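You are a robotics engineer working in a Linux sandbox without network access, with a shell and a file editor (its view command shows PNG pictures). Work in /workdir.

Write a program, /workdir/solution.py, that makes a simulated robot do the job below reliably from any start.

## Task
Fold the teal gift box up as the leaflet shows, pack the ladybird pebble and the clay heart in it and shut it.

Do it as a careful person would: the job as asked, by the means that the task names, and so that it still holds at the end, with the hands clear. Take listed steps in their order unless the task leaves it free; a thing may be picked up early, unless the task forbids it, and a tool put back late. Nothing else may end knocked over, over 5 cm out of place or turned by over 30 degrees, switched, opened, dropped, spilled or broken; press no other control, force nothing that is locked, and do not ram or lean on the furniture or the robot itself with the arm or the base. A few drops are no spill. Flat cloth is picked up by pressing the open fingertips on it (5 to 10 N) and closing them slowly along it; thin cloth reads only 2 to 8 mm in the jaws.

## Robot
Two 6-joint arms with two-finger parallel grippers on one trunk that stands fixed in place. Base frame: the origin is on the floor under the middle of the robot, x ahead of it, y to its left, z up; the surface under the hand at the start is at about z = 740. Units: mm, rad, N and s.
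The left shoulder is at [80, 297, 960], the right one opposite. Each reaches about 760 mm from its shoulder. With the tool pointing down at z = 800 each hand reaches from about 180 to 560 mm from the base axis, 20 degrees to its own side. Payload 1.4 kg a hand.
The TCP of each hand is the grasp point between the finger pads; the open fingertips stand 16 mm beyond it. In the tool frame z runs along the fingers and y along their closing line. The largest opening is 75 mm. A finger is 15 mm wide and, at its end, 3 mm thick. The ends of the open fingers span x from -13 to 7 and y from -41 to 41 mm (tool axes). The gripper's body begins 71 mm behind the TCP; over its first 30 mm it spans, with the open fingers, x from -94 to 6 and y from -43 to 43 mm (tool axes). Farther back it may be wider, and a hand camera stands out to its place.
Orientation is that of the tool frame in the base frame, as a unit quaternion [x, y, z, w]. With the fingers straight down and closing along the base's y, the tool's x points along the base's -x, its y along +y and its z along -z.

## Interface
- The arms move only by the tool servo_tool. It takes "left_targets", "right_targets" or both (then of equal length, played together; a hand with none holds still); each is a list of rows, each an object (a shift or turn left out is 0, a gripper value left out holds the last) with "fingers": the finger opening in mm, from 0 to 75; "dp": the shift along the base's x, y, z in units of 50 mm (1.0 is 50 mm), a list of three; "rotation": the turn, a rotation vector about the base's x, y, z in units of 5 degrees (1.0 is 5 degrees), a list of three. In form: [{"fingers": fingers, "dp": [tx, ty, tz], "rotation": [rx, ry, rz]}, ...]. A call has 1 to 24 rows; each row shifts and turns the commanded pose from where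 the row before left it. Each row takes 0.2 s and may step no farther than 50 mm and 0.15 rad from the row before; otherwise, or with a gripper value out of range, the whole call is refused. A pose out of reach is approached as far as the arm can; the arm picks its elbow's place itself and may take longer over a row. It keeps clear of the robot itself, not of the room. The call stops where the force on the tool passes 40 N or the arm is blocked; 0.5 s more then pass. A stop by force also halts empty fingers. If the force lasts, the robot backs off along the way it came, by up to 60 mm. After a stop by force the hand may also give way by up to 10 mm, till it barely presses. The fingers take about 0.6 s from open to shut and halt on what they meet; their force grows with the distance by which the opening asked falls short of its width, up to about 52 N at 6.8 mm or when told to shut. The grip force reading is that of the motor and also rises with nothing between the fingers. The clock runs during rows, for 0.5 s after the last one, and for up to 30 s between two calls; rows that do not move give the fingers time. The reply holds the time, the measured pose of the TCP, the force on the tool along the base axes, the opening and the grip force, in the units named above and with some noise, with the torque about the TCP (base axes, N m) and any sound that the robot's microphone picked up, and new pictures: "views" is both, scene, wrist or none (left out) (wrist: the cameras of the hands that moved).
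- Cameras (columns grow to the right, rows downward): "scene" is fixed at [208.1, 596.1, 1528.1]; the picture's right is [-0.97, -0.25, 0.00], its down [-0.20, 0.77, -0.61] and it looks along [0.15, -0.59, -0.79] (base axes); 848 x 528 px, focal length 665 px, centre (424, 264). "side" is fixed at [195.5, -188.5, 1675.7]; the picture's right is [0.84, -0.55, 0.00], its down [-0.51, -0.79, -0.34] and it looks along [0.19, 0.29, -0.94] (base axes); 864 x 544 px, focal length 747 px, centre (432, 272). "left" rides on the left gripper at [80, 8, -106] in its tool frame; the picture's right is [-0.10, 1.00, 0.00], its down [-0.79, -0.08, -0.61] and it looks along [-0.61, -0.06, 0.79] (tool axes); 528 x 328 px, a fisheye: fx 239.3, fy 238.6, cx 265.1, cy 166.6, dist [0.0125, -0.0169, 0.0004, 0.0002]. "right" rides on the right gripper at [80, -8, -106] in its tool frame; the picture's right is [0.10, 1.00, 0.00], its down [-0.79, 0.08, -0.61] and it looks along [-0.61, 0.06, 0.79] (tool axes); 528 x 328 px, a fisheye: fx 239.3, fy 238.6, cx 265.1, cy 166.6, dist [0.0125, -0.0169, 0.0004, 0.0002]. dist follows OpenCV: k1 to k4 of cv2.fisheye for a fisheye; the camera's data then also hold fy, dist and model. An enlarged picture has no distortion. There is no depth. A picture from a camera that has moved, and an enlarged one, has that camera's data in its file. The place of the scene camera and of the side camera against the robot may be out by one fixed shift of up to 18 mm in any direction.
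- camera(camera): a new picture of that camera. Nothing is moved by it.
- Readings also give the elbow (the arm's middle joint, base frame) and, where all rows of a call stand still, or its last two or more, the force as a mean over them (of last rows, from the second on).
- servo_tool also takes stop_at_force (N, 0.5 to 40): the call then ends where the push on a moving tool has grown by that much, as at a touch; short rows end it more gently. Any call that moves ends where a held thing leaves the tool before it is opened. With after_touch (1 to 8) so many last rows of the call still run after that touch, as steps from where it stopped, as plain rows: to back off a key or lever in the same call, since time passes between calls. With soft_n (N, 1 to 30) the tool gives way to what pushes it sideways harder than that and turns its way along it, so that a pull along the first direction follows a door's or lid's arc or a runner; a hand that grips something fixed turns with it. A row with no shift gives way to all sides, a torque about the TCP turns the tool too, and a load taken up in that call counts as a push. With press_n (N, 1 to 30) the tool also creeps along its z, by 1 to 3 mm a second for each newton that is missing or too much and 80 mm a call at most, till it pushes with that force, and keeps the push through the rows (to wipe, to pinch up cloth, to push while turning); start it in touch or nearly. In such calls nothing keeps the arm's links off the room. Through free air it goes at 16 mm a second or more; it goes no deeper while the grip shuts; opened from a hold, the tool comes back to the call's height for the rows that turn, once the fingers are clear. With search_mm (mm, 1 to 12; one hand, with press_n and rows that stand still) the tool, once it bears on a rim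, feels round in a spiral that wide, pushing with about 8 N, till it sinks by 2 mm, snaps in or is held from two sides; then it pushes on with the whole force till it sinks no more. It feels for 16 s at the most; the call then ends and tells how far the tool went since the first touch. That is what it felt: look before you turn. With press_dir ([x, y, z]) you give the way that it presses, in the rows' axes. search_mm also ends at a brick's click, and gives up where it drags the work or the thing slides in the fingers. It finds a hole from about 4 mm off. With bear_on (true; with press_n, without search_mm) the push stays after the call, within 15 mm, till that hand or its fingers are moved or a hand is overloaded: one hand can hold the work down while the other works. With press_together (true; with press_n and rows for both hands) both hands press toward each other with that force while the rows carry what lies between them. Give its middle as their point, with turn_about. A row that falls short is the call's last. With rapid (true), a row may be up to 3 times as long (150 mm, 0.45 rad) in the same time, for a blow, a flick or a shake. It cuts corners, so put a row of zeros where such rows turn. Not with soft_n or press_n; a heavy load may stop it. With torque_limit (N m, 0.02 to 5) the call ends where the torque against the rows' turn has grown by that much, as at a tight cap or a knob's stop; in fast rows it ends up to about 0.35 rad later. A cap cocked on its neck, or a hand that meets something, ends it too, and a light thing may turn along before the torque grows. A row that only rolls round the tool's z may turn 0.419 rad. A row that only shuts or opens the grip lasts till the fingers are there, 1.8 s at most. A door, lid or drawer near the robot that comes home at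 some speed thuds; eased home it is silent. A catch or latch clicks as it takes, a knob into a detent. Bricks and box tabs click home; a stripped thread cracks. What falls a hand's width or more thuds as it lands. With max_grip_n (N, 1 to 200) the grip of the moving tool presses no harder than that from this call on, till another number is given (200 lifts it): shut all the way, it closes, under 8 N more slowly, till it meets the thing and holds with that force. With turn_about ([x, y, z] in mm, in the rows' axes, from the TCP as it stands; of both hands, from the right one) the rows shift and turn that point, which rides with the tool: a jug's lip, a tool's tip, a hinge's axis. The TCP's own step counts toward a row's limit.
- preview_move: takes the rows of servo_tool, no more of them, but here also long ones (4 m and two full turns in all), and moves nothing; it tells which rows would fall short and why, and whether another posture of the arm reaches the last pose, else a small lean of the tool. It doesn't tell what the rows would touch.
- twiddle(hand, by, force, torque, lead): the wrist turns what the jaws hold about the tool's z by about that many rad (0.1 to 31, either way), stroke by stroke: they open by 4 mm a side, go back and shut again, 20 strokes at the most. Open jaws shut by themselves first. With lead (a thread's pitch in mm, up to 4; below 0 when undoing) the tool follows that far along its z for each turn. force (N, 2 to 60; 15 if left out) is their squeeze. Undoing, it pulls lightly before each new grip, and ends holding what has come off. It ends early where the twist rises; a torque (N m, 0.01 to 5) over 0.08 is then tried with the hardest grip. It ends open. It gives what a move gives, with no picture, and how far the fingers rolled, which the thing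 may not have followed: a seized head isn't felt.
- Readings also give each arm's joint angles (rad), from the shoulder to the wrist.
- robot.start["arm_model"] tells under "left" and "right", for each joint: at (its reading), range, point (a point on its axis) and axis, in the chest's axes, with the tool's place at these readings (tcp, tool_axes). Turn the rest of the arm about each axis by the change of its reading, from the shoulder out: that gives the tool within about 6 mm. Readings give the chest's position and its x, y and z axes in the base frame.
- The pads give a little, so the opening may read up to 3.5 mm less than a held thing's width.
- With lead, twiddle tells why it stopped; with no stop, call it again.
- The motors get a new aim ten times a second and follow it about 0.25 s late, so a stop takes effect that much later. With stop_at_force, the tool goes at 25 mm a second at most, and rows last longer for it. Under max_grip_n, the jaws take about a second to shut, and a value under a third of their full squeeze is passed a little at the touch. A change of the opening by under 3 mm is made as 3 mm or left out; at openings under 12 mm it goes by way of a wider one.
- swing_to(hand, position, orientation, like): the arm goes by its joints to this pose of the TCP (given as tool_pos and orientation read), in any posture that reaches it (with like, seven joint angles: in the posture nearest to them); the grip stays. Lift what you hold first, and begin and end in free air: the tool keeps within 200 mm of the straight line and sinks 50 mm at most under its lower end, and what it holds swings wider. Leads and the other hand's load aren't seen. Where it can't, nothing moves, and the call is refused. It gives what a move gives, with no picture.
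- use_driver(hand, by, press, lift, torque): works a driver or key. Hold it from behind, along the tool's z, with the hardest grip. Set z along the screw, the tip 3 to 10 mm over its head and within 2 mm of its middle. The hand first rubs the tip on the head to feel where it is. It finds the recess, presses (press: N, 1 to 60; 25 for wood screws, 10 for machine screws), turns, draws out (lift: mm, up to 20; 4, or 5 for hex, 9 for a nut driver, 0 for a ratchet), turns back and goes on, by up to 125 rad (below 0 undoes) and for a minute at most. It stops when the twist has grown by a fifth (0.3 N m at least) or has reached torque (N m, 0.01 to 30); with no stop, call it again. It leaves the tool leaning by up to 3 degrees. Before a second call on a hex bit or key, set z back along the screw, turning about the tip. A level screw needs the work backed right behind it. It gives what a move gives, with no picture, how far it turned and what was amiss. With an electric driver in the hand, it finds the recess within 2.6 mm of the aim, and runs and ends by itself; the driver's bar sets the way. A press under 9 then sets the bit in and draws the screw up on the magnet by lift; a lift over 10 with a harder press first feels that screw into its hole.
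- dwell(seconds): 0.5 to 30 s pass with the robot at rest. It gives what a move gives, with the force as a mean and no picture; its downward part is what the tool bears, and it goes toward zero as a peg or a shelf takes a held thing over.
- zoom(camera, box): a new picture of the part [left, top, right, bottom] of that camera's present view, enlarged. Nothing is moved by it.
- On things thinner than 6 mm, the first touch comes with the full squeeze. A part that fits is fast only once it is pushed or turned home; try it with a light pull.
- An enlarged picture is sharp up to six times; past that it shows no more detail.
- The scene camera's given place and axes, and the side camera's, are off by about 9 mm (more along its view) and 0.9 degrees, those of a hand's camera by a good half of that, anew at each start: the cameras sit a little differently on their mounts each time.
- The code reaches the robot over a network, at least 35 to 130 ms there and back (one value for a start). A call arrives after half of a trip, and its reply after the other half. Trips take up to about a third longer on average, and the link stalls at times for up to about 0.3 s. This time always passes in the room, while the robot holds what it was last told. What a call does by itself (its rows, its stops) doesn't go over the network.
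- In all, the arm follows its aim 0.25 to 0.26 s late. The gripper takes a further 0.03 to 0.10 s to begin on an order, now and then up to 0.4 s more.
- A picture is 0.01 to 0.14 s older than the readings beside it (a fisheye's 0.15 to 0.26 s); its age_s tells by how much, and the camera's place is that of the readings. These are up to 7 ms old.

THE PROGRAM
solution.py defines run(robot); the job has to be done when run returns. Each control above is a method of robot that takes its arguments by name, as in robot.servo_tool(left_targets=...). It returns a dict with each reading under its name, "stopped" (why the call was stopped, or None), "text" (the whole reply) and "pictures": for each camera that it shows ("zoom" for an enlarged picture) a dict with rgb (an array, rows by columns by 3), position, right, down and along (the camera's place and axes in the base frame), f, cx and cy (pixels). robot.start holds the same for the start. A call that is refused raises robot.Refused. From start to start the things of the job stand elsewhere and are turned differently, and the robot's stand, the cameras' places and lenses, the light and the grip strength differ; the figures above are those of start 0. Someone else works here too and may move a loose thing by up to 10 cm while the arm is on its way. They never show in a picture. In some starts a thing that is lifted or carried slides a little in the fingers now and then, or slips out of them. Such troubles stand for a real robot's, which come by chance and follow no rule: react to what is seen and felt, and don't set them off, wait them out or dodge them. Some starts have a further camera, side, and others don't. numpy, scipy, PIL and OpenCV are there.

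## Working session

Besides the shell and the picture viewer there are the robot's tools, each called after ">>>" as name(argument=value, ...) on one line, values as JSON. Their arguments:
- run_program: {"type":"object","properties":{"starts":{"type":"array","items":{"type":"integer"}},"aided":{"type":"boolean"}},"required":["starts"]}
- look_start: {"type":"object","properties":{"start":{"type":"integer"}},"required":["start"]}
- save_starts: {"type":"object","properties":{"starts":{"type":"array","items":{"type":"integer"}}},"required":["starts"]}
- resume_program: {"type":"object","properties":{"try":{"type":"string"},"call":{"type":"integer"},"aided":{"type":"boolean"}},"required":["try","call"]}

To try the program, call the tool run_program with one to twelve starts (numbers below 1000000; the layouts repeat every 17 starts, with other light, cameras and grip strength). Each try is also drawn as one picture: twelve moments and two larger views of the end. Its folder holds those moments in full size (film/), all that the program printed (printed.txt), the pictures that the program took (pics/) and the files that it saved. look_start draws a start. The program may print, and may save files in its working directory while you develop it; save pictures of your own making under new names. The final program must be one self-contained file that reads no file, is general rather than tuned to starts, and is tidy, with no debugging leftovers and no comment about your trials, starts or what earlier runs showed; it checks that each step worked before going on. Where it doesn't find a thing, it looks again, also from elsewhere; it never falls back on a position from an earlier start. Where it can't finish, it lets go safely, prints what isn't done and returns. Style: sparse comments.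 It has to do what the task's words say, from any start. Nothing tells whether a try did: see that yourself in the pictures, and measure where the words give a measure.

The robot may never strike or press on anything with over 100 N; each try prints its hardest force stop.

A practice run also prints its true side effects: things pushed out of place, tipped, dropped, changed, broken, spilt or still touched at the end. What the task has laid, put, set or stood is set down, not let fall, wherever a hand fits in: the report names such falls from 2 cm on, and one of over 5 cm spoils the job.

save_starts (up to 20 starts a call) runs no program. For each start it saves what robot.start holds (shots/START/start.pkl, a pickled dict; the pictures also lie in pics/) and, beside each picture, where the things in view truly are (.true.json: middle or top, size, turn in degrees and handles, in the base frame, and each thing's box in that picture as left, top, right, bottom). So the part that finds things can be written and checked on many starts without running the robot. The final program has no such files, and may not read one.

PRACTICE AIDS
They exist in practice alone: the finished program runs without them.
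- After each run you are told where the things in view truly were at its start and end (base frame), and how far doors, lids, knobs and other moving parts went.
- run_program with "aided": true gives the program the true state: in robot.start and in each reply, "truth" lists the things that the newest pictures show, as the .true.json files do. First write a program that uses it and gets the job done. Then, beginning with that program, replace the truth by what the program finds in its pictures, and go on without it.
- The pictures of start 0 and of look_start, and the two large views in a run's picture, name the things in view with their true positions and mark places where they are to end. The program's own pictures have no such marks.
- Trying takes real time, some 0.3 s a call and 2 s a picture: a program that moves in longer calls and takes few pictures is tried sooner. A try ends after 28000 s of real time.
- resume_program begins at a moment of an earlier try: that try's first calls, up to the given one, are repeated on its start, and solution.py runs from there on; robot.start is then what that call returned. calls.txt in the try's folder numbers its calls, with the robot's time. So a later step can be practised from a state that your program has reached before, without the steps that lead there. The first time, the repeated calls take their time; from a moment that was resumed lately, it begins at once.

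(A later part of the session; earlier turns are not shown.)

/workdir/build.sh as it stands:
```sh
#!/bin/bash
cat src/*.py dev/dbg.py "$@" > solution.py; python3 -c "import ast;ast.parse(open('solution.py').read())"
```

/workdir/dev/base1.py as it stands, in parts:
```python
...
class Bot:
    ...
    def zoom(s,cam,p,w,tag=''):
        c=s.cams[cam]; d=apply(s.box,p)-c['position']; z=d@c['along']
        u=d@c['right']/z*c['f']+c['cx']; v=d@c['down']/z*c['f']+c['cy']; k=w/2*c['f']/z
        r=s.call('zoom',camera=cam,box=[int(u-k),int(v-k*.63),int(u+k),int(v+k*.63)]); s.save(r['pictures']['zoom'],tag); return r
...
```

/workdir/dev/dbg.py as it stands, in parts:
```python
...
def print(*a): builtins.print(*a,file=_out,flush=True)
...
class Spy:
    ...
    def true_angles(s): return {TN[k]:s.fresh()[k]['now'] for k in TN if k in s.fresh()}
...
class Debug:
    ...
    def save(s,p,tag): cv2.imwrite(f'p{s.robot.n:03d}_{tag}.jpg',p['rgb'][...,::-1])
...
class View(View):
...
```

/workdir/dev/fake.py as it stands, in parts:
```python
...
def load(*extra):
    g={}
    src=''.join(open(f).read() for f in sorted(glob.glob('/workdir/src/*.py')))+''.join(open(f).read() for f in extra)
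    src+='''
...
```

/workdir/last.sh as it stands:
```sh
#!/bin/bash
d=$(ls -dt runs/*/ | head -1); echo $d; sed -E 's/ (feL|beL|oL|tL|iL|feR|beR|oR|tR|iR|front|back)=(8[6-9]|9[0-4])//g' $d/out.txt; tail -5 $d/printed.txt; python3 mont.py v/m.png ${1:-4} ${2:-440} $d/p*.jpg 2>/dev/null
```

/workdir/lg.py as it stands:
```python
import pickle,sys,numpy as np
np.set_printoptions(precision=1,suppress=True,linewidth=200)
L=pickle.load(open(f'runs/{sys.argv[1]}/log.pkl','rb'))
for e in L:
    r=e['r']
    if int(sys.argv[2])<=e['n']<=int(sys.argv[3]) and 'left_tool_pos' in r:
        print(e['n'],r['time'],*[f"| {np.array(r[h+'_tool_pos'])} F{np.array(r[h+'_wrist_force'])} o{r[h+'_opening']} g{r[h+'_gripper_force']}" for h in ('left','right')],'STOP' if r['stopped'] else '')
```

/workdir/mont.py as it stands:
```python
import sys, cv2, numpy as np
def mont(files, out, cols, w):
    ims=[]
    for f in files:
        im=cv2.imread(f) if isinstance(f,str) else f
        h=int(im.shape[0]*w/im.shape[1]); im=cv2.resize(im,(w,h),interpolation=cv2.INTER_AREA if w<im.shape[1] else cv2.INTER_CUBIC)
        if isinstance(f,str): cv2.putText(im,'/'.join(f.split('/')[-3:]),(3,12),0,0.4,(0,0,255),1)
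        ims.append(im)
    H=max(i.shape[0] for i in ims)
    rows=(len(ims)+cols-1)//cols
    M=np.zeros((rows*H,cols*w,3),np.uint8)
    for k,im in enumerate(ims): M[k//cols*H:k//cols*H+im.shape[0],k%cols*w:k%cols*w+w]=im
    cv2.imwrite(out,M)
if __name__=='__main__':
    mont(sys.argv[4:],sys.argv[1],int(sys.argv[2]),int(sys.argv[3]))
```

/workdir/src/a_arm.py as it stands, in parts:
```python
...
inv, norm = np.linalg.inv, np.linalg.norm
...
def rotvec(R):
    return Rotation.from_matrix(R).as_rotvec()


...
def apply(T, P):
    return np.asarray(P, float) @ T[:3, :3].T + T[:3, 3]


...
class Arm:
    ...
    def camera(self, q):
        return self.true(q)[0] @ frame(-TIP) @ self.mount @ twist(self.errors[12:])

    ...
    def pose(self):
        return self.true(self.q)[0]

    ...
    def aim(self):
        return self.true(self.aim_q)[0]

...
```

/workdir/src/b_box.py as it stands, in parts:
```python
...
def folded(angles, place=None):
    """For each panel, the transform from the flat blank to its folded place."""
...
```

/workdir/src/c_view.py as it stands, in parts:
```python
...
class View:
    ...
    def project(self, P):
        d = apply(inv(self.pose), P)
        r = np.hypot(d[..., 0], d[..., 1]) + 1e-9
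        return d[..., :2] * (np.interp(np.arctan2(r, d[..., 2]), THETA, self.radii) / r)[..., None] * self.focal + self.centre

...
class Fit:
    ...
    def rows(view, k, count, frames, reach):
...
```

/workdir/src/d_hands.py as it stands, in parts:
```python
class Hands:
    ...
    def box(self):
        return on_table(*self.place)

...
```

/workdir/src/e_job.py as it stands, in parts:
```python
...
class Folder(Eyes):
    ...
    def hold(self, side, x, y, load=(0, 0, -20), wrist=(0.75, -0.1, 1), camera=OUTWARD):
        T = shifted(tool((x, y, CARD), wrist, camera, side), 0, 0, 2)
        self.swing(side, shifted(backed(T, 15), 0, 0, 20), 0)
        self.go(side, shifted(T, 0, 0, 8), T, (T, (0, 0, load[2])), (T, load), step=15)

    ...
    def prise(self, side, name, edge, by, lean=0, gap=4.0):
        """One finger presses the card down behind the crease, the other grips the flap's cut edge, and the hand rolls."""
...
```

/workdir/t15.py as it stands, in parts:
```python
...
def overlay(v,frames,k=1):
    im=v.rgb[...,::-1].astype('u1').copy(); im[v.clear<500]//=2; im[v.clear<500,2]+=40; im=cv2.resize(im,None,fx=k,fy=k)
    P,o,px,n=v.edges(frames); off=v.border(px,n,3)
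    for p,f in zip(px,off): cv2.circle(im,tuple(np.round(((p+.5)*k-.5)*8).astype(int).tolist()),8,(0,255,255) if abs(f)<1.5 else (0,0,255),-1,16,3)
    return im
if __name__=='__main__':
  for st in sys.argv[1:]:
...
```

View /workdir/runs/093_start7/film.png

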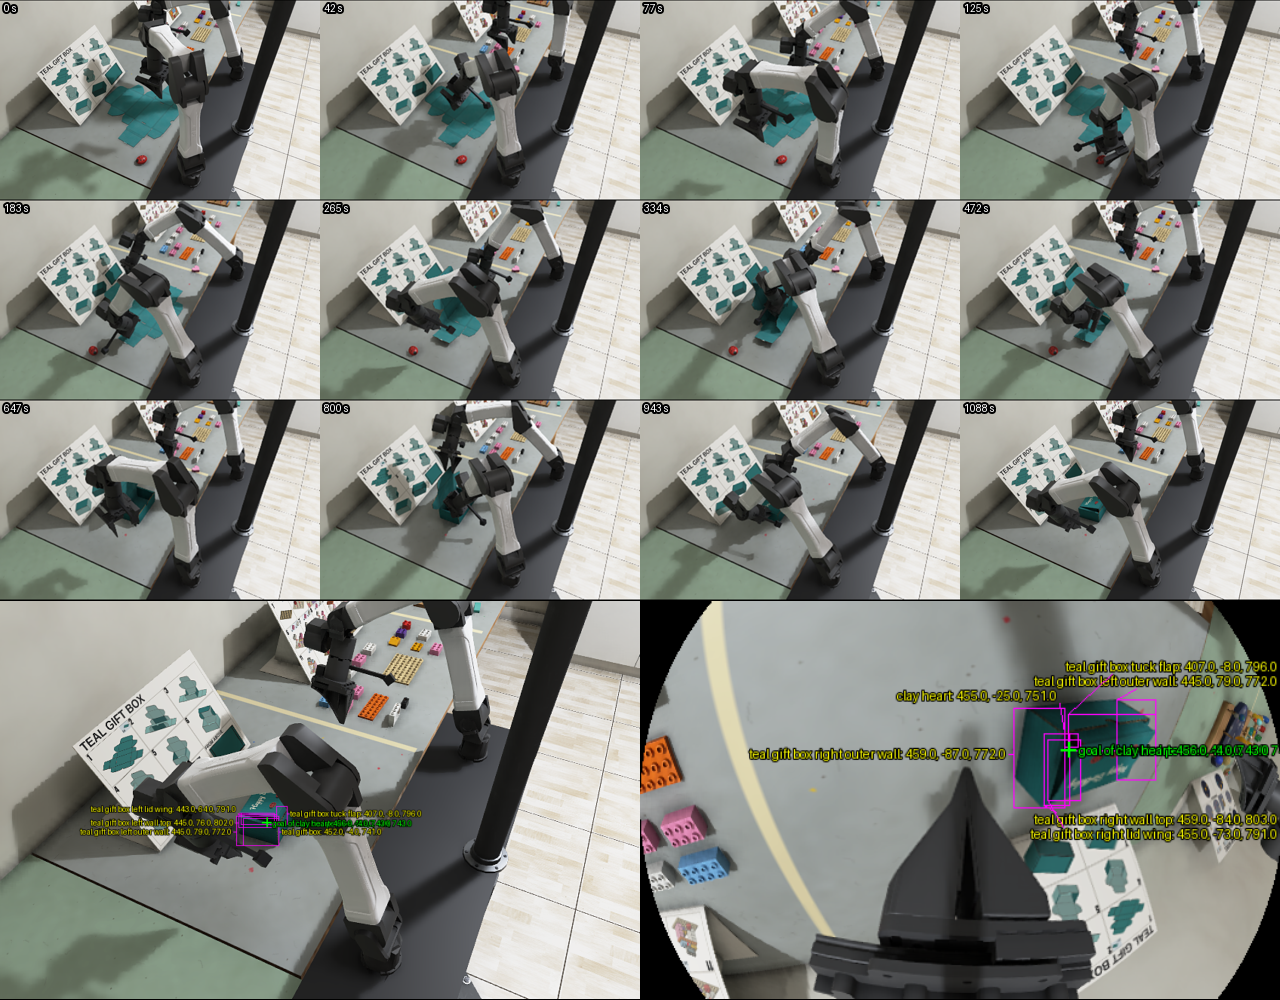

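```bash
cd /workdir; d=runs/093_start7; rm -f v/m.png; python3 mont.py v/m.png 4 440 $d/p49*.jpg $d/p55*.jpg $d/p56*.jpg $d/p57*.jpg; ls $d/p49*.jpg $d/p55*.jpg $d/p56*.jpg $d/p57*.jpg | xargs -n1 basename | tr '\n' ' '; grep '^   #' $d/out.txt | grep -E 'tuck|wing|shut|carry|latch'; for s in 7 1 4; do echo $s; grep '^   #' runs/093_start$s/out.txt | grep prise | head -$((s==7?6:24)); done
```

```text
p491_tuck.jpg p492_tuck.jpg p499_turn_tuck.jpg p550_fold_lid.jpg p556_shut_lid.jpg p561_shut.jpg p562_shut.jpg p566_shut.jpg p567_shut.jpg p575_shut_lid.jpg    # 93 carry L p [-321.6   86.3    4.6] err [-0.2  0.1 -1.4] F [ 0.5 -1.2  1.5] o 37.1 g 14.4
   # 289 latch R p [80.4 31.7  5.4] err [ 2.2 -0.3 -7.6] F [-2.3  0.3 24.8] o 11.8 g 0.0
   # 322 latch L p [-82.   33.9   7.3] err [-3.9  1.9 -5.7] F [ 3.7  2.5 24.4] o 11.5 g 0.1
   # 362 carry L p [-28.2  -3.9   5.8] err [-2.1 -7.9 -3.2] F [-3.9 -4.6  5.4] o 36.6 g 12.5
   # 431 carry R p [301.8  27.6   4.1] err [-0.6 -0.9 -1.9] F [-0.  -3.5  2.4] o 40.6 g 9.3
   # 458 carry R p [26.2  1.1 10.5] err [ 0.2 -2.9  1.5] F [ 3.2 -3.8  4.1] o 40.8 g 9.0
   # 490 tuck R p [ 38.7  33.7 111.9] err [ 6.7  1.7 -5.3] F [-0.6 -3.6 -0.5] o 37.0 g 0.0
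   # 502 wing R p [44.8 49.4 96.3] err [ 3.3 -0.3 -2.3] F [ 1.7 -0.4  0.9] o 7.5 g 1.0
   # 531 wing L p [-47.5  50.5  95.5] err [-6.   2.7 -3.1] F [-3.  -4.8  1.4] o 7.7 g 1.9
   # 560 shut R p [  2.3 -18.3  71. ] err [ 2.3 -0.7 -0.8] F [ 0.7 -2.5  5.6] o 43.8 g 12.0
   # 565 shut R p [  0.  -36.4  60.8] err [ 0.   3.9 -2.1] F [ 0.5 -0.6 15.1] o 74.9 g 0.1
   # 584 shut R p [  0.7 -27.2  60.2] err [ 0.7 -8.1 -9.3] F [-0.9 -3.8  1.2] o 44.2 g 5.8
   # 589 shut R p [ -0.2 -40.7  60.8] err [-0.2  0.   0.6] F [-0.2  0.  16.4] o 74.9 g 0.0
   # 608 shut R p [  0.3 -26.3  59.7] err [ 0.3 -7.3 -9.9] F [-0.8 -2.7  1. ] o 45.6 g 7.3
   # 613 shut R p [ -0.8 -39.9  61. ] err [-0.8  0.8  0.7] F [ 0.4 -1.7 15.8] o 74.2 g 0.1
   # 632 shut R p [  1.3 -23.9  66.3] err [ 1.3 -4.7 -3.1] F [-0.6 -0.9  2.9] o 44.0 g 0.5
   # 637 shut R p [ -1.1 -38.4  60.8] err [-1.1  2.3  0.7] F [-0.3  0.5 17.4] o 74.9 g 0.1
7
   # 111 prise R p [88.1 68.3  0.7] err [-1.9 -4.  -4.3] F [-1.9  5.3 20.6] o 71.8 g 10.5
   # 112 prise R p [88.6 66.7  3.4] err [-1.4 -5.6 -4.6] F [-0.3  6.  20.4] o 71.4 g 7.7
   # 113 prise R p [88.8 65.   6.5] err [-1.2 -7.  -4.4] F [-0.9  5.3 22.3] o 70.7 g 13.6
   # 114 prise R p [88.6 63.5  9. ] err [-1.4 -7.8 -4.7] F [ 0.3  5.5 22.7] o 70.1 g 10.5
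   # 115 prise R p [89.3 61.4 11.5] err [-0.7 -9.1 -4.7] F [-1.6  4.8 22.3] o 68.2 g 9.3
   # 116 prise R p [89.1 60.1 13.7] err [-0.9 -9.3 -5. ] F [-0.2  3.5 24.3] o 66.2 g 7.8
1
   # 104 prise R p [88.8 67.9  0.5] err [-1.2 -4.4 -4.6] F [-1.6  6.1 21.1] o 70.3 g 7.9
   # 105 prise R p [87.9 63.8  3.7] err [-2.1 -8.5 -4.3] F [ 2.4  1.4 20.8] o 56.3 g 0.1
   # 106 prise R p [88.7 51.8  2.7] err [ -1.3 -20.2  -8.1] F [-0.2  0.3 22.8] o 31.9 g 0.1
   # 107 prise R p [90.7 40.1  0.2] err [  0.7 -31.2 -13.5] F [-2.3 -0.5 23.7] o 6.2 g 0.1
   # 108 prise R p [91.7 35.4 -1.2] err [  1.7 -35.1 -17.5] F [-2.8 -0.5 22.5] o 0.0 g 8.6
   # 109 prise R p [92.4 34.9 -1.5] err [  2.4 -34.6 -20.2] F [-1.6 -0.8 21.7] o 0.0 g 8.1
   # 130 prise R p [88.  67.   1.1] err [-2.  -6.1 -3.9] F [ 0.8  2.9 21.8] o 49.0 g 0.0
   # 131 prise R p [89.2 54.6  0.4] err [ -0.8 -18.5  -7.5] F [-2.9  3.8 21.4] o 25.5 g 0.0
   # 132 prise R p [90.7 43.3 -0.7] err [  0.7 -29.5 -11.4] F [-2.4  2.7 23.2] o 0.0 g 0.1
   # 133 prise R p [91.6 42.6 -1.1] err [  1.6 -29.6 -14.4] F [-1.1  0.4 21.1] o 0.0 g 0.0
   # 134 prise R p [92.5 41.9 -1.1] err [  2.5 -29.4 -17.1] F [-1.5  2.1 22.2] o 0.0 g 0.0
   # 135 prise R p [92.9 40.8 -1.4] err [  2.9 -29.5 -19.8] F [-0.9  0.5 21.3] o 0.0 g 0.0
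   # 156 prise R p [89.9 68.2  0.8] err [-0.1 -3.7 -4.2] F [-0.8  6.9 22.4] o 70.3 g 12.1
   # 157 prise R p [90.2 66.7  3.6] err [ 0.2 -5.  -4.5] F [-1.1  6.5 22.5] o 70.0 g 10.1
   # 158 prise R p [90.9 65.2  6.7] err [ 0.9 -6.3 -4.3] F [-1.6  6.3 21.9] o 69.4 g 7.0
   # 159 prise R p [91.6 63.4  9.4] err [ 1.6 -7.5 -4.4] F [ 0.1  6.  22.8] o 68.9 g 8.1
   # 160 prise R p [92.2 61.4 11.8] err [ 2.2 -8.5 -4.6] F [-0.4  5.9 24.2] o 68.0 g 8.3
   # 161 prise R p [92.3 60.1 14.3] err [ 2.3 -8.8 -4.6] F [-0.6  5.1 23.1] o 66.4 g 7.8
4
   # 141 prise R p [88.9 67.2 -1.5] err [-1.1 -5.1 -6.5] F [-2.1  7.3 19.9] o 70.6 g 7.9
   # 142 prise R p [88.9 62.5  0.8] err [-1.1 -9.8 -7.2] F [ 0.5  3.3 21.7] o 58.8 g 0.0
   # 143 prise R p [89.  51.1  1. ] err [ -1.  -20.8  -9.9] F [ 1.1 -0.4 21.9] o 34.2 g 0.0
   # 144 prise R p [91.  35.4 -2.3] err [  1.  -35.9 -16. ] F [-1.3 -0.2 21.7] o 0.0 g 42.6
   # 145 prise R p [92.4 33.  -3.3] err [  2.4 -37.5 -19.5] F [-1.2  0.2 21.5] o 0.0 g 43.1
   # 146 prise R p [93.1 32.3 -3.6] err [  3.1 -37.1 -22.3] F [-1.8 -1.6 22.1] o 0.0 g 43.3
   # 167 prise R p [87.9 68.4 -1.3] err [-2.1 -4.7 -6.3] F [-0.3  3.8 21.5] o 69.3 g 11.7
   # 168 prise R p [88.6 66.2  1.2] err [-1.4 -6.8 -6.6] F [-0.4  5.2 21.6] o 69.0 g 9.8
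   # 169 prise R p [89.4 53.1  0.9] err [ -0.6 -19.6  -9.8] F [-1.6  3.9 21.7] o 42.0 g 0.0
   # 170 prise R p [89.8 42.5 -0.4] err [ -0.2 -29.7 -13.7] F [-2.7  2.5 21.9] o 20.9 g 0.1
   # 171 prise R p [91.7 32.6 -3.3] err [  1.7 -38.7 -19.3] F [-0.9 -1.2 24.1] o 0.0 g 32.7
   # 172 prise R p [92.3 31.6 -3.9] err [  2.3 -38.7 -22.3] F [-1.8 -0.2 23.3] o 0.0 g 32.7
   # 193 prise R p [87.7 66.4 -1.5] err [-2.3 -5.5 -6.6] F [-0.9  6.4 20.9] o 73.2 g 7.8
   # 194 prise R p [88.4 66.6  1.5] err [-1.6 -5.2 -6.5] F [-0.5  5.  20.4] o 65.9 g 11.2
   # 195 prise R p [89.2 64.6  4.2] err [-0.8 -6.9 -6.8] F [-0.3  5.9 23.3] o 65.7 g 9.0
   # 196 prise R p [89.7 60.7  4.2] err [ -0.3 -10.2  -9.6] F [ 0.3  2.9 20.7] o 49.1 g 0.2
   # 197 prise R p [91.5 45.7 -0.6] err [  1.5 -24.2 -17.1] F [-1.2  2.7 21.6] o 14.6 g 0.1
   # 198 prise R p [91.7 38.6 -3.8] err [  1.7 -30.3 -22.7] F [-1.2  1.3 20.8] o 0.0 g 21.3
   # 219 prise R p [86.7 72.3 -1.2] err [-3.3 -1.6 -6.1] F [-0.9  6.4 20.5] o 60.1 g 10.7
   # 220 prise R p [87.9 70.5  1. ] err [-2.1 -3.2 -6.7] F [-0.5  5.7 20.7] o 59.9 g 9.7
   # 221 prise R p [88.3 68.8  4.1] err [-1.7 -4.7 -6.4] F [ 0.3  6.8 20.7] o 59.8 g 9.2
   # 222 prise R p [88.4 67.7  6.1] err [-1.6 -5.3 -7. ] F [-1.2  7.7 20.8] o 59.6 g 8.1
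   # 223 prise R p [89.1 60.2  4.8] err [ -0.9 -12.  -10.8] F [ 0.9  1.8 19.9] o 42.3 g 0.1
   # 224 prise R p [89.7 50.3  0.5] err [ -0.3 -20.9 -17.4] F [-1.9  1.7 22.6] o 18.3 g 0.0
```

View /workdir/v/m.png

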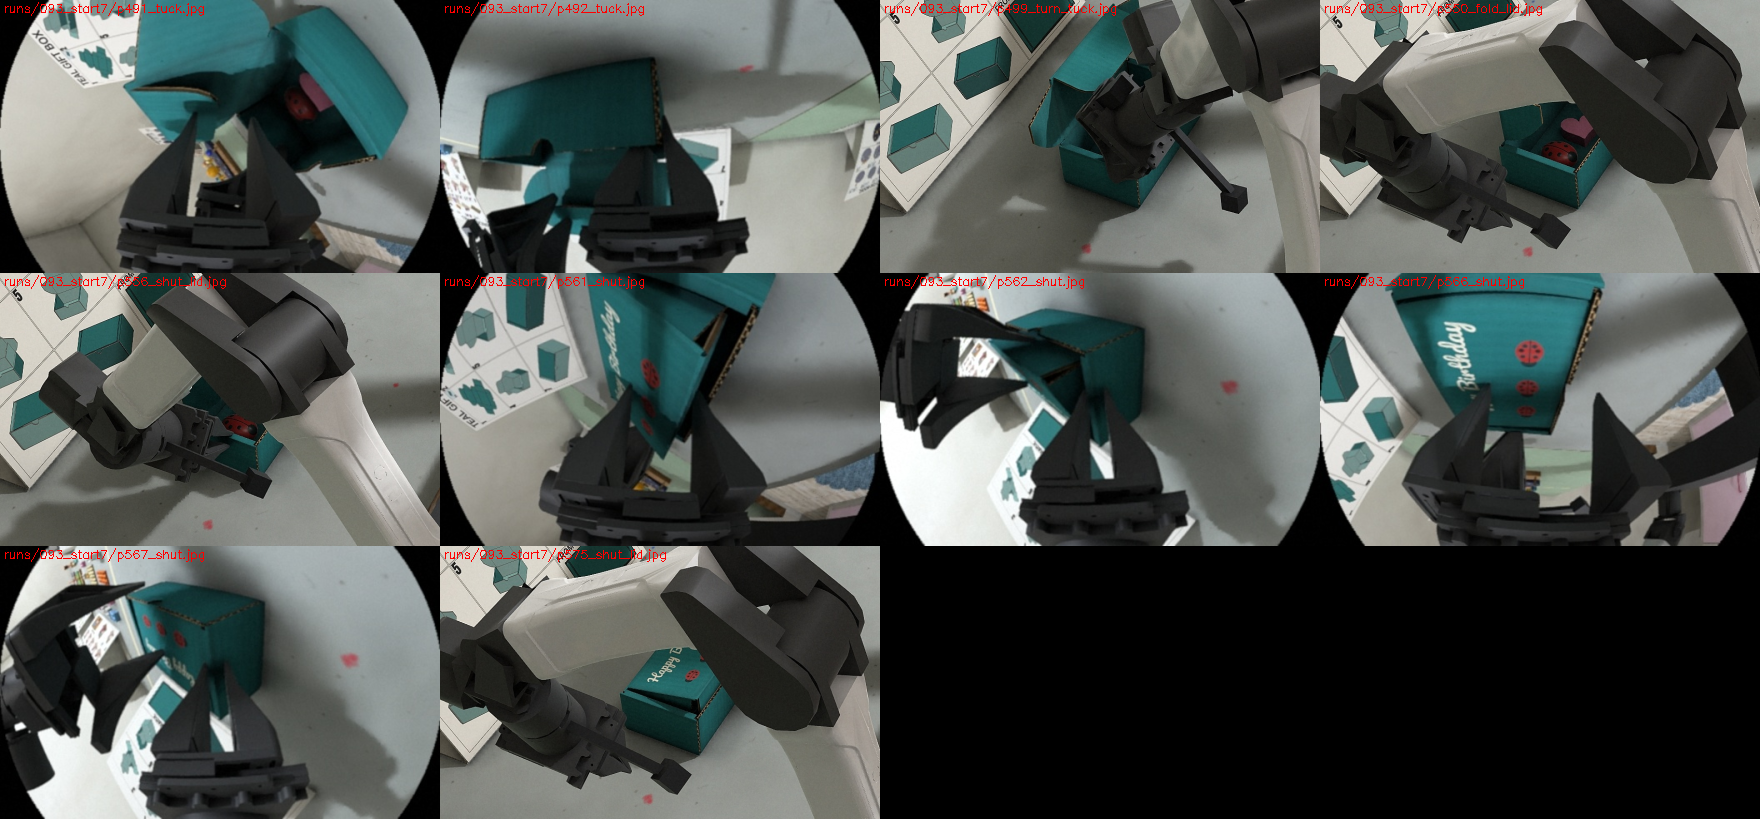

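```bash
cd /workdir && grep -E "tuck" runs/087_start7/out.txt | head -5 | cut -c1-220; cat >> dev/dbg.py <<'E'
def closeup(j,side,P,half,tag):
    arm,lens=j.arms[side],j.lenses[side]; m=np.clip(lens.project(apply(inv(arm.camera(arm.links)),P)),half,lens.size-half)
    j.save(j.robot.zoom(camera=arm.name,box=[int(p) for p in (*m-half,*m+half)])['pictures']['zoom'],tag)
E
cat > dev/x2.py <<'E'
def main(j):
    go=j.go
    def traced(side,*p,**k):
        go(side,*p,**k); closeup(j,1,apply(j.arms[1].pose,(0,j.arms[1].opening/2*np.sign(j.pose(1)[1,1]),0)),24,'A'); j.robot.camera(camera='left')
        T,G=j.pose(1),j.aim(1); L=j.robot.last
        print('      rot',np.degrees(rotvec(T[:3,:3]@G[:3,:3].T)),'e',(T-G)[:3,3],'M',j.box[:3,:3].T@L['right_moment']*100,'F',j.box[:3,:3].T@L['right_wrist_force'],L['right_opening'],L['right_gripper_force'],{k:v for k,v in j.robot.true_angles().items() if k=='back'})
    j.hold(-1,165,10); j.go=traced; j.show=lambda *a:0
    j.prise(1, "back", (90, 107.6), 18, gap=3)
E
./build.sh runs/093_start4/mark_prepare.txt dev/x2.py
```

```text
   298 3 [ 34.  56. 188.] e [ 2.  6. -1.] [ 1. -0. -1.] F [-3.  7.  1.] o 2.2 g 33.8 [439.0, -2.0, 742.0] -92.0 front=89 back=88 lid=-3 tuck=13 feL=90 beL=90 oL=90 tL=92 iL=89 tR=92
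   299 6 [ 35.  45. 186.] e [ 3.  4. -0.] [ 0. -0. -1.] F [-2.  3.  1.] o 2.4 g 33.7 [439.0, -2.0, 742.0] -92.0 front=89 back=88 tuck=27 feL=90 beL=90 oL=90 tL=92 iL=89 tR=92
   300 9 [ 35.  36. 181.] e [3. 4. 0.] [ 1. -0. -1.] F [-4.  3.  1.] o 2.4 g 33.7 [439.0, -2.0, 742.0] -92.0 front=89 back=88 tuck=44 feL=90 beL=90 oL=90 tL=92 iL=89 tR=92
   301 12 [ 34.  28. 174.] e [2. 2. 1.] [ 0. -0. -0.] F [-0.  0.  1.] o 2.4 g 32.9 [439.0, -2.0, 742.0] -91.0 front=89 back=88 tuck=60 feL=90 beL=90 oL=90 tL=92 iL=89 tR=92
   302 15 [ 34.  23. 161.] e [ 2.  1. -2.] [-0. -0. -0.] F [-0. -1.  6.] o 2.2 g 33.9 [439.0, -2.0, 741.0] -91.0 front=89 back=88 tuck=78 feL=90 beL=90 oL=90 tL=92 iL=89 tR=92
```

>>> resume_program(try="093_start4", call=135, aided=true)

```text
start 4: the program ran to its end; ended at 240 s after 23 calls; force stops 0; side effects: gift box left inner is still touched; picture: runs/094_start4/film.png
truly, at the start (base frame, mm): teal gift box middle [445.0, -62.0, 741.0], turned 13.0 degrees; ladybird pebble middle [404.0, 245.0, 751.0], turned 39.0 degrees; teal gift box inside top [445.0, -58.0, 743.0], turned 13.0 degrees; clay heart middle [579.0, -266.0, 748.0], turned -120.0 degrees; white one-by-four window frame middle [372.0, -493.0, 761.0], turned 93.0 degrees; teal gift box left lid wing middle [319.0, 70.0, 741.0], turned to 0.0 degrees (shut 90.0, open 0.0); black one-by-two brick middle [368.0, -574.0, 752.0], turned -88.0 degrees; teal gift box left back ear middle [329.0, -8.0, 741.0], turned to 0.0 degrees (shut 90.0, open 0.0); teal gift box lid middle [410.0, 92.0, 741.0], turned to -0.0 degrees (shut 90.0, open 0.0); teal gift box tuck flap middle [394.0, 164.0, 741.0], turned to -0.0 degrees (shut 90.0, open 0.0); teal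 gift box back wall middle [428.0, 16.0, 741.0], turned to -0.0 degrees (shut 90.0, open 0.0); orange three-by-eight building plate middle [449.0, -525.0, 745.0], turned 89.0 degrees; teal gift box left outer wall middle [334.0, -87.0, 741.0], turned to -0.0 degrees (shut 90.0, open 0.0); teal gift box left wall top middle [301.0, -95.0, 741.0], turned to -0.0 degrees (shut 90.0, open 0.0); teal gift box left inner wall middle [269.0, -102.0, 741.0], turned to -0.0 degrees (shut 90.0, open 0.0); teal gift box right lid wing middle [502.0, 112.0, 741.0], turned to 0.0 degrees (shut 90.0, open 0.0)
truly, at the end (base frame, mm): teal gift box middle [401.0, 6.0, 742.0], turned -86.0 degrees; ladybird pebble middle [483.0, 305.0, 751.0], turned -22.0 degrees; teal gift box inside top [405.0, 6.0, 743.0], turned -86.0 degrees; clay heart middle [579.0, -266.0, 748.0], turned -120.0 degrees; teal gift box left inner wall middle [388.0, 186.0, 741.0], turned to 0.4 degrees (shut 90.0, open 0.0); teal gift box left wall top middle [390.0, 153.0, 741.0], turned to -0.2 degrees (shut 90.0, open 0.0); teal gift box right back ear middle [486.0, -89.0, 744.0], turned to 1.3 degrees (shut 90.0, open 0.0); teal gift box left outer wall middle [393.0, 120.0, 742.0], turned to -0.3 degrees (shut 90.0, open 0.0); teal gift box right outer wall middle [409.0, -108.0, 742.0], turned to 0.1 degrees (shut 90.0, open 0.0); teal gift box right wall top middle [412.0, -142.0, 742.0], turned to 0.0 degrees (shut 90.0, open 0.0); teal gift box left back ear middle [471.0, 113.0, 744.0], turned to 0.0 degrees (shut 90.0, open 0.0); teal gift box right lid wing middle [565.0, -76.0, 748.0], turned to 0.0 degrees (shut 90.0, open 0.0); teal gift box back wall middle [480.0, 12.0, 744.0], turned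 to 4.2 degrees (shut 90.0, open 0.0); teal gift box left front ear middle [316.0, 101.0, 742.0], turned to 0.0 degrees (shut 90.0, open 0.0); teal gift box right inner wall middle [414.0, -174.0, 742.0], turned to 0.0 degrees (shut 90.0, open 0.0); teal gift box lid middle [558.0, 17.0, 748.0], turned to -1.3 degrees (shut 90.0, open 0.0)
truly, parts that move: teal gift box left lid wing turns from 90 (shut) to 0 (open) degrees: 0 at the start, 0 to 0 on the way, 0 at the end; teal gift box left back ear turns from 90 (shut) to 0 (open) degrees: 0 at the start, 0 to 0 on the way, 0 at the end; teal gift box lid turns from 90 (shut) to 0 (open) degrees: -0 at the start, -1.3 to -0 on the way, -1.3 at the end; teal gift box tuck flap turns from 90 (shut) to 0 (open) degrees: -0 at the start, -0 to -0 on the way, -0 at the end; teal gift box back wall turns from 90 (shut) to 0 (open) degrees: -0 at the start, -0 to 20.9 on the way, 4.2 at the end; teal gift box left outer wall turns from 90 (shut) to 0 (open) degrees: -0 at the start, -0.3 to -0 on the way, -0.3 at the end; teal gift box left wall top turns from 90 (shut) to 0 (open) degrees: -0 at the start, -0.2 to -0 on the way, -0.2 at the end; teal gift box left inner wall turns from 90 (shut) to 0 (open) degrees: -0 at the start, -0 to 0.4 on the way, 0.4 at the end
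```

```bash
cd /workdir && rm -f v/m.png; ./last.sh 4 400
```

```text
runs/094_start4/
      rot [-0.   0.3  0.2] e [-1.6 -1.1 -6.9] M [-40.  -16.8  -3. ] F [-0.7  0.8 26.5] 74.9 0.0 {'back': 0.0}
      rot [-0.6  0.3  0. ] e [-1.2 -2.7 -8. ] M [-54.6 -28.   -4. ] F [-1.   3.4 25.5] 69.4 14.7 {'back': 0.0}
      rot [-0.9  0.5 -0.1] e [-1.4 -3.9 -6.3] M [-83.9 -13.3   2. ] F [-0.6  5.4 20.9] 69.3 13.1 {'back': 7.0}
      rot [-1.   0.5 -0. ] e [-0.4 -6.  -6.2] M [-85.1 -17.3  10. ] F [ 0.2  5.9 20.7] 68.7 10.5 {'back': 14.3}
      rot [-1.7  0.5 -0.1] e [ 0.3 -7.7 -6.2] M [-83.7  -9.3   2. ] F [ 0.   5.8 21.7] 68.3 8.0 {'back': 20.9}
155   prise [401.0, 6.0, 742.0] -86.0 0 back=21 beR=2
      rot [-0.7 -0.6  0. ] e [ 2.9 -2.4 -4.7] M [ 4.  -0.2  5. ] F [ 0.2  2.1 -2.2] 75.0 0.1 {'back': 4.2}
```

View /workdir/v/m.png

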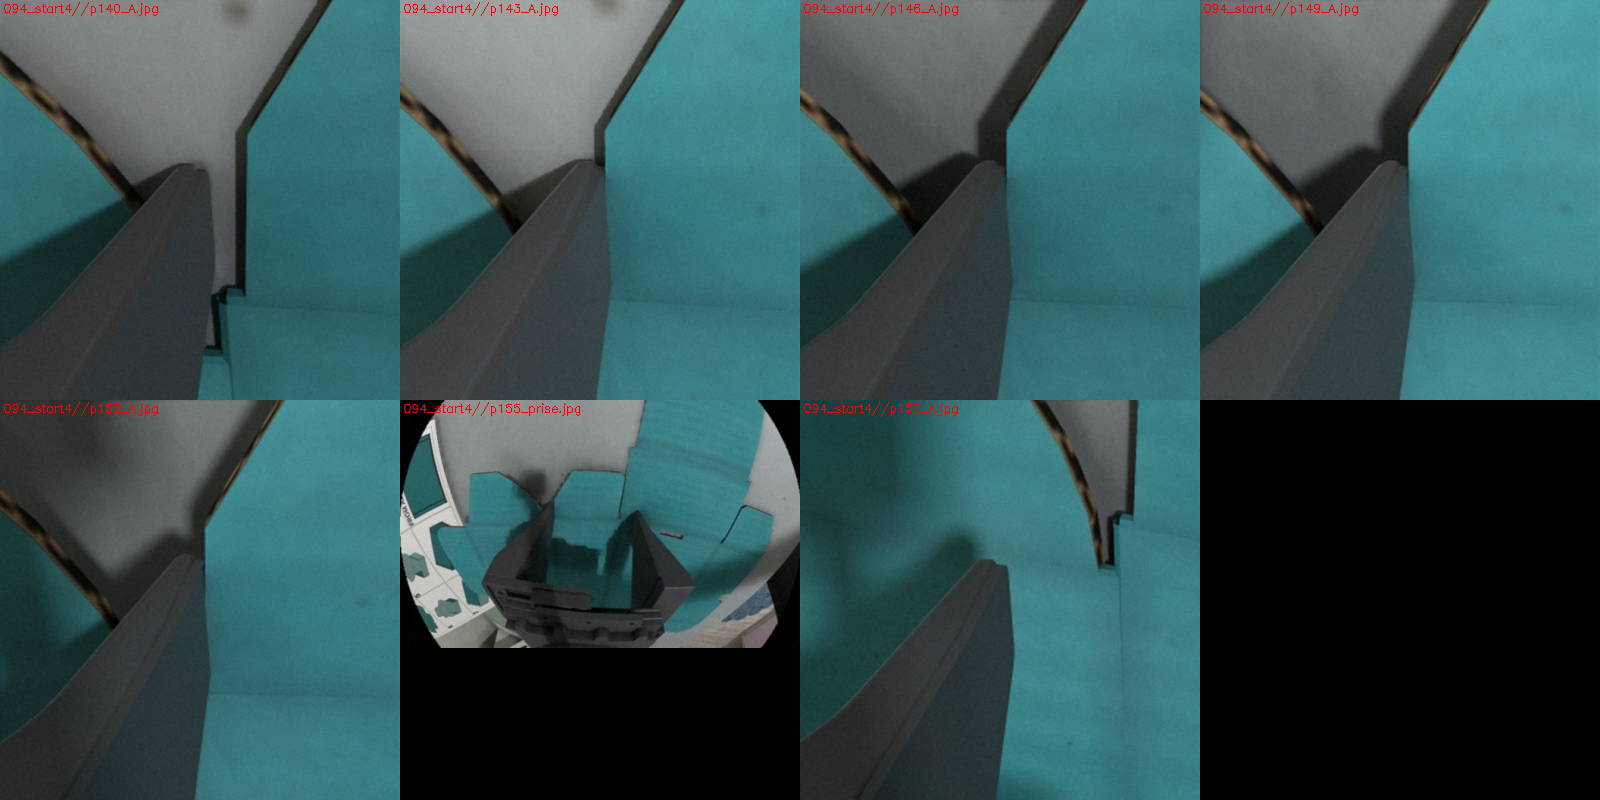

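```bash
cd /workdir && d=runs/093_start1; rm -f v/m.png; cat > lk.py <<'E'
# lk.py RUN n n ... : overlay of looks
from t15 import *
def looks(run): return pickle.load(open(f'runs/{run}/looks.pkl','rb'))
def mk(raw): p,pose,balls=raw; return View(dict(p,rgb=cv2.imdecode(p['rgb'],1)[...,::-1].copy()),pose,balls)
def tile(ims,cols,w=420):
    ims=[cv2.resize(i,(w,int(w*i.shape[0]/i.shape[1])),interpolation=cv2.INTER_AREA) for i in ims]; rows=[]
    for k in range(0,len(ims),cols):
        r=ims[k:k+cols]; h=max(i.shape[0] for i in r); rows.append(np.hstack([np.pad(i,((0,h-i.shape[0]),(0,0),(0,0))) for i in r]+[np.zeros((h,w*(cols-len(r)),3),'u1')]))
    cv2.imwrite('v/m.png',np.vstack(rows))
if __name__=='__main__':
    L=looks(sys.argv[1]); ims=[]
    for n in sys.argv[2:]:
        d=[d for d in L if d['n']<int(n)][-1]
        for raw in d['raw'][:2]:
            im=overlay(mk(raw),folded(d['got'][1],d['got'][0])); cv2.putText(im,f"{n} {d['who']}",(5,20),0,.6,(0,0,255),2); ims.append(im)
    tile(ims,4)
E
python3 lk.py 093_start1 169 184; mv v/m.png v/a.png; python3 mont.py v/b.png 4 420 $d/p169* $d/p174* $d/p184* $d/p191*; python3 -c "
import cv2,numpy as np; cv2.imwrite('v/m.png',np.vstack([cv2.imread('v/a.png'),cv2.imread('v/b.png')]))"; python3 lg.py 093_start1 170 178
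```

```text
170 268.4 | [423.1 182.7 753. ] F[-1.5  1.1 24. ] o0.0 g43.9 | [605.8 -97.6 800.2] F[-5.6 -2.1  0.6] o0.0 g43.5 
171 273.8 | [423.1 182.7 753. ] F[-1.7  0.1 24. ] o0.0 g44.1 | [369.5 -82.9 854.9] F[3.6 0.1 0.1] o0.0 g43.6 
172 275.0 | [423.1 182.7 753. ] F[-1.   0.8 24.7] o0.0 g43.7 | [340.1 -82.1 832.6] F[ 1.9 -0.1  1.9] o0.0 g43.9 
173 283.6 | [423.1 182.7 753. ] F[-1.6 -0.3 23.8] o0.0 g44.2 | [340.1 -82.1 832.6] F[2.8 0.3 0. ] o0.0 g43.8 
175 287.1 | [423.  182.6 753. ] F[-2.7  1.5 24.6] o0.0 g43.7 | [ 470.8 -109.7  910.3] F[ 2.5  2.7 -0.2] o0.0 g44.5 
176 289.0 | [428.7 188.1 783.8] F[-2.6 -1.3 -2.5] o0.0 g43.8 | [ 470.9 -109.7  910.3] F[ 2.3  1.2 -0.6] o0.0 g43.8 
177 293.2 | [366.9 245.1 902.4] F[-0.4 -0.3 -1.9] o0.0 g43.6 | [ 470.9 -109.7  910.3] F[3.  1.3 0.3] o0.0 g44.0 
178 297.4 | [366.9 245.1 902.4] F[ 0.1  0.  -0.8] o0.0 g44.3 | [ 370.6 -242.5  904. ] F[-2.7  1.7 -1.2] o0.0 g44.2 
```

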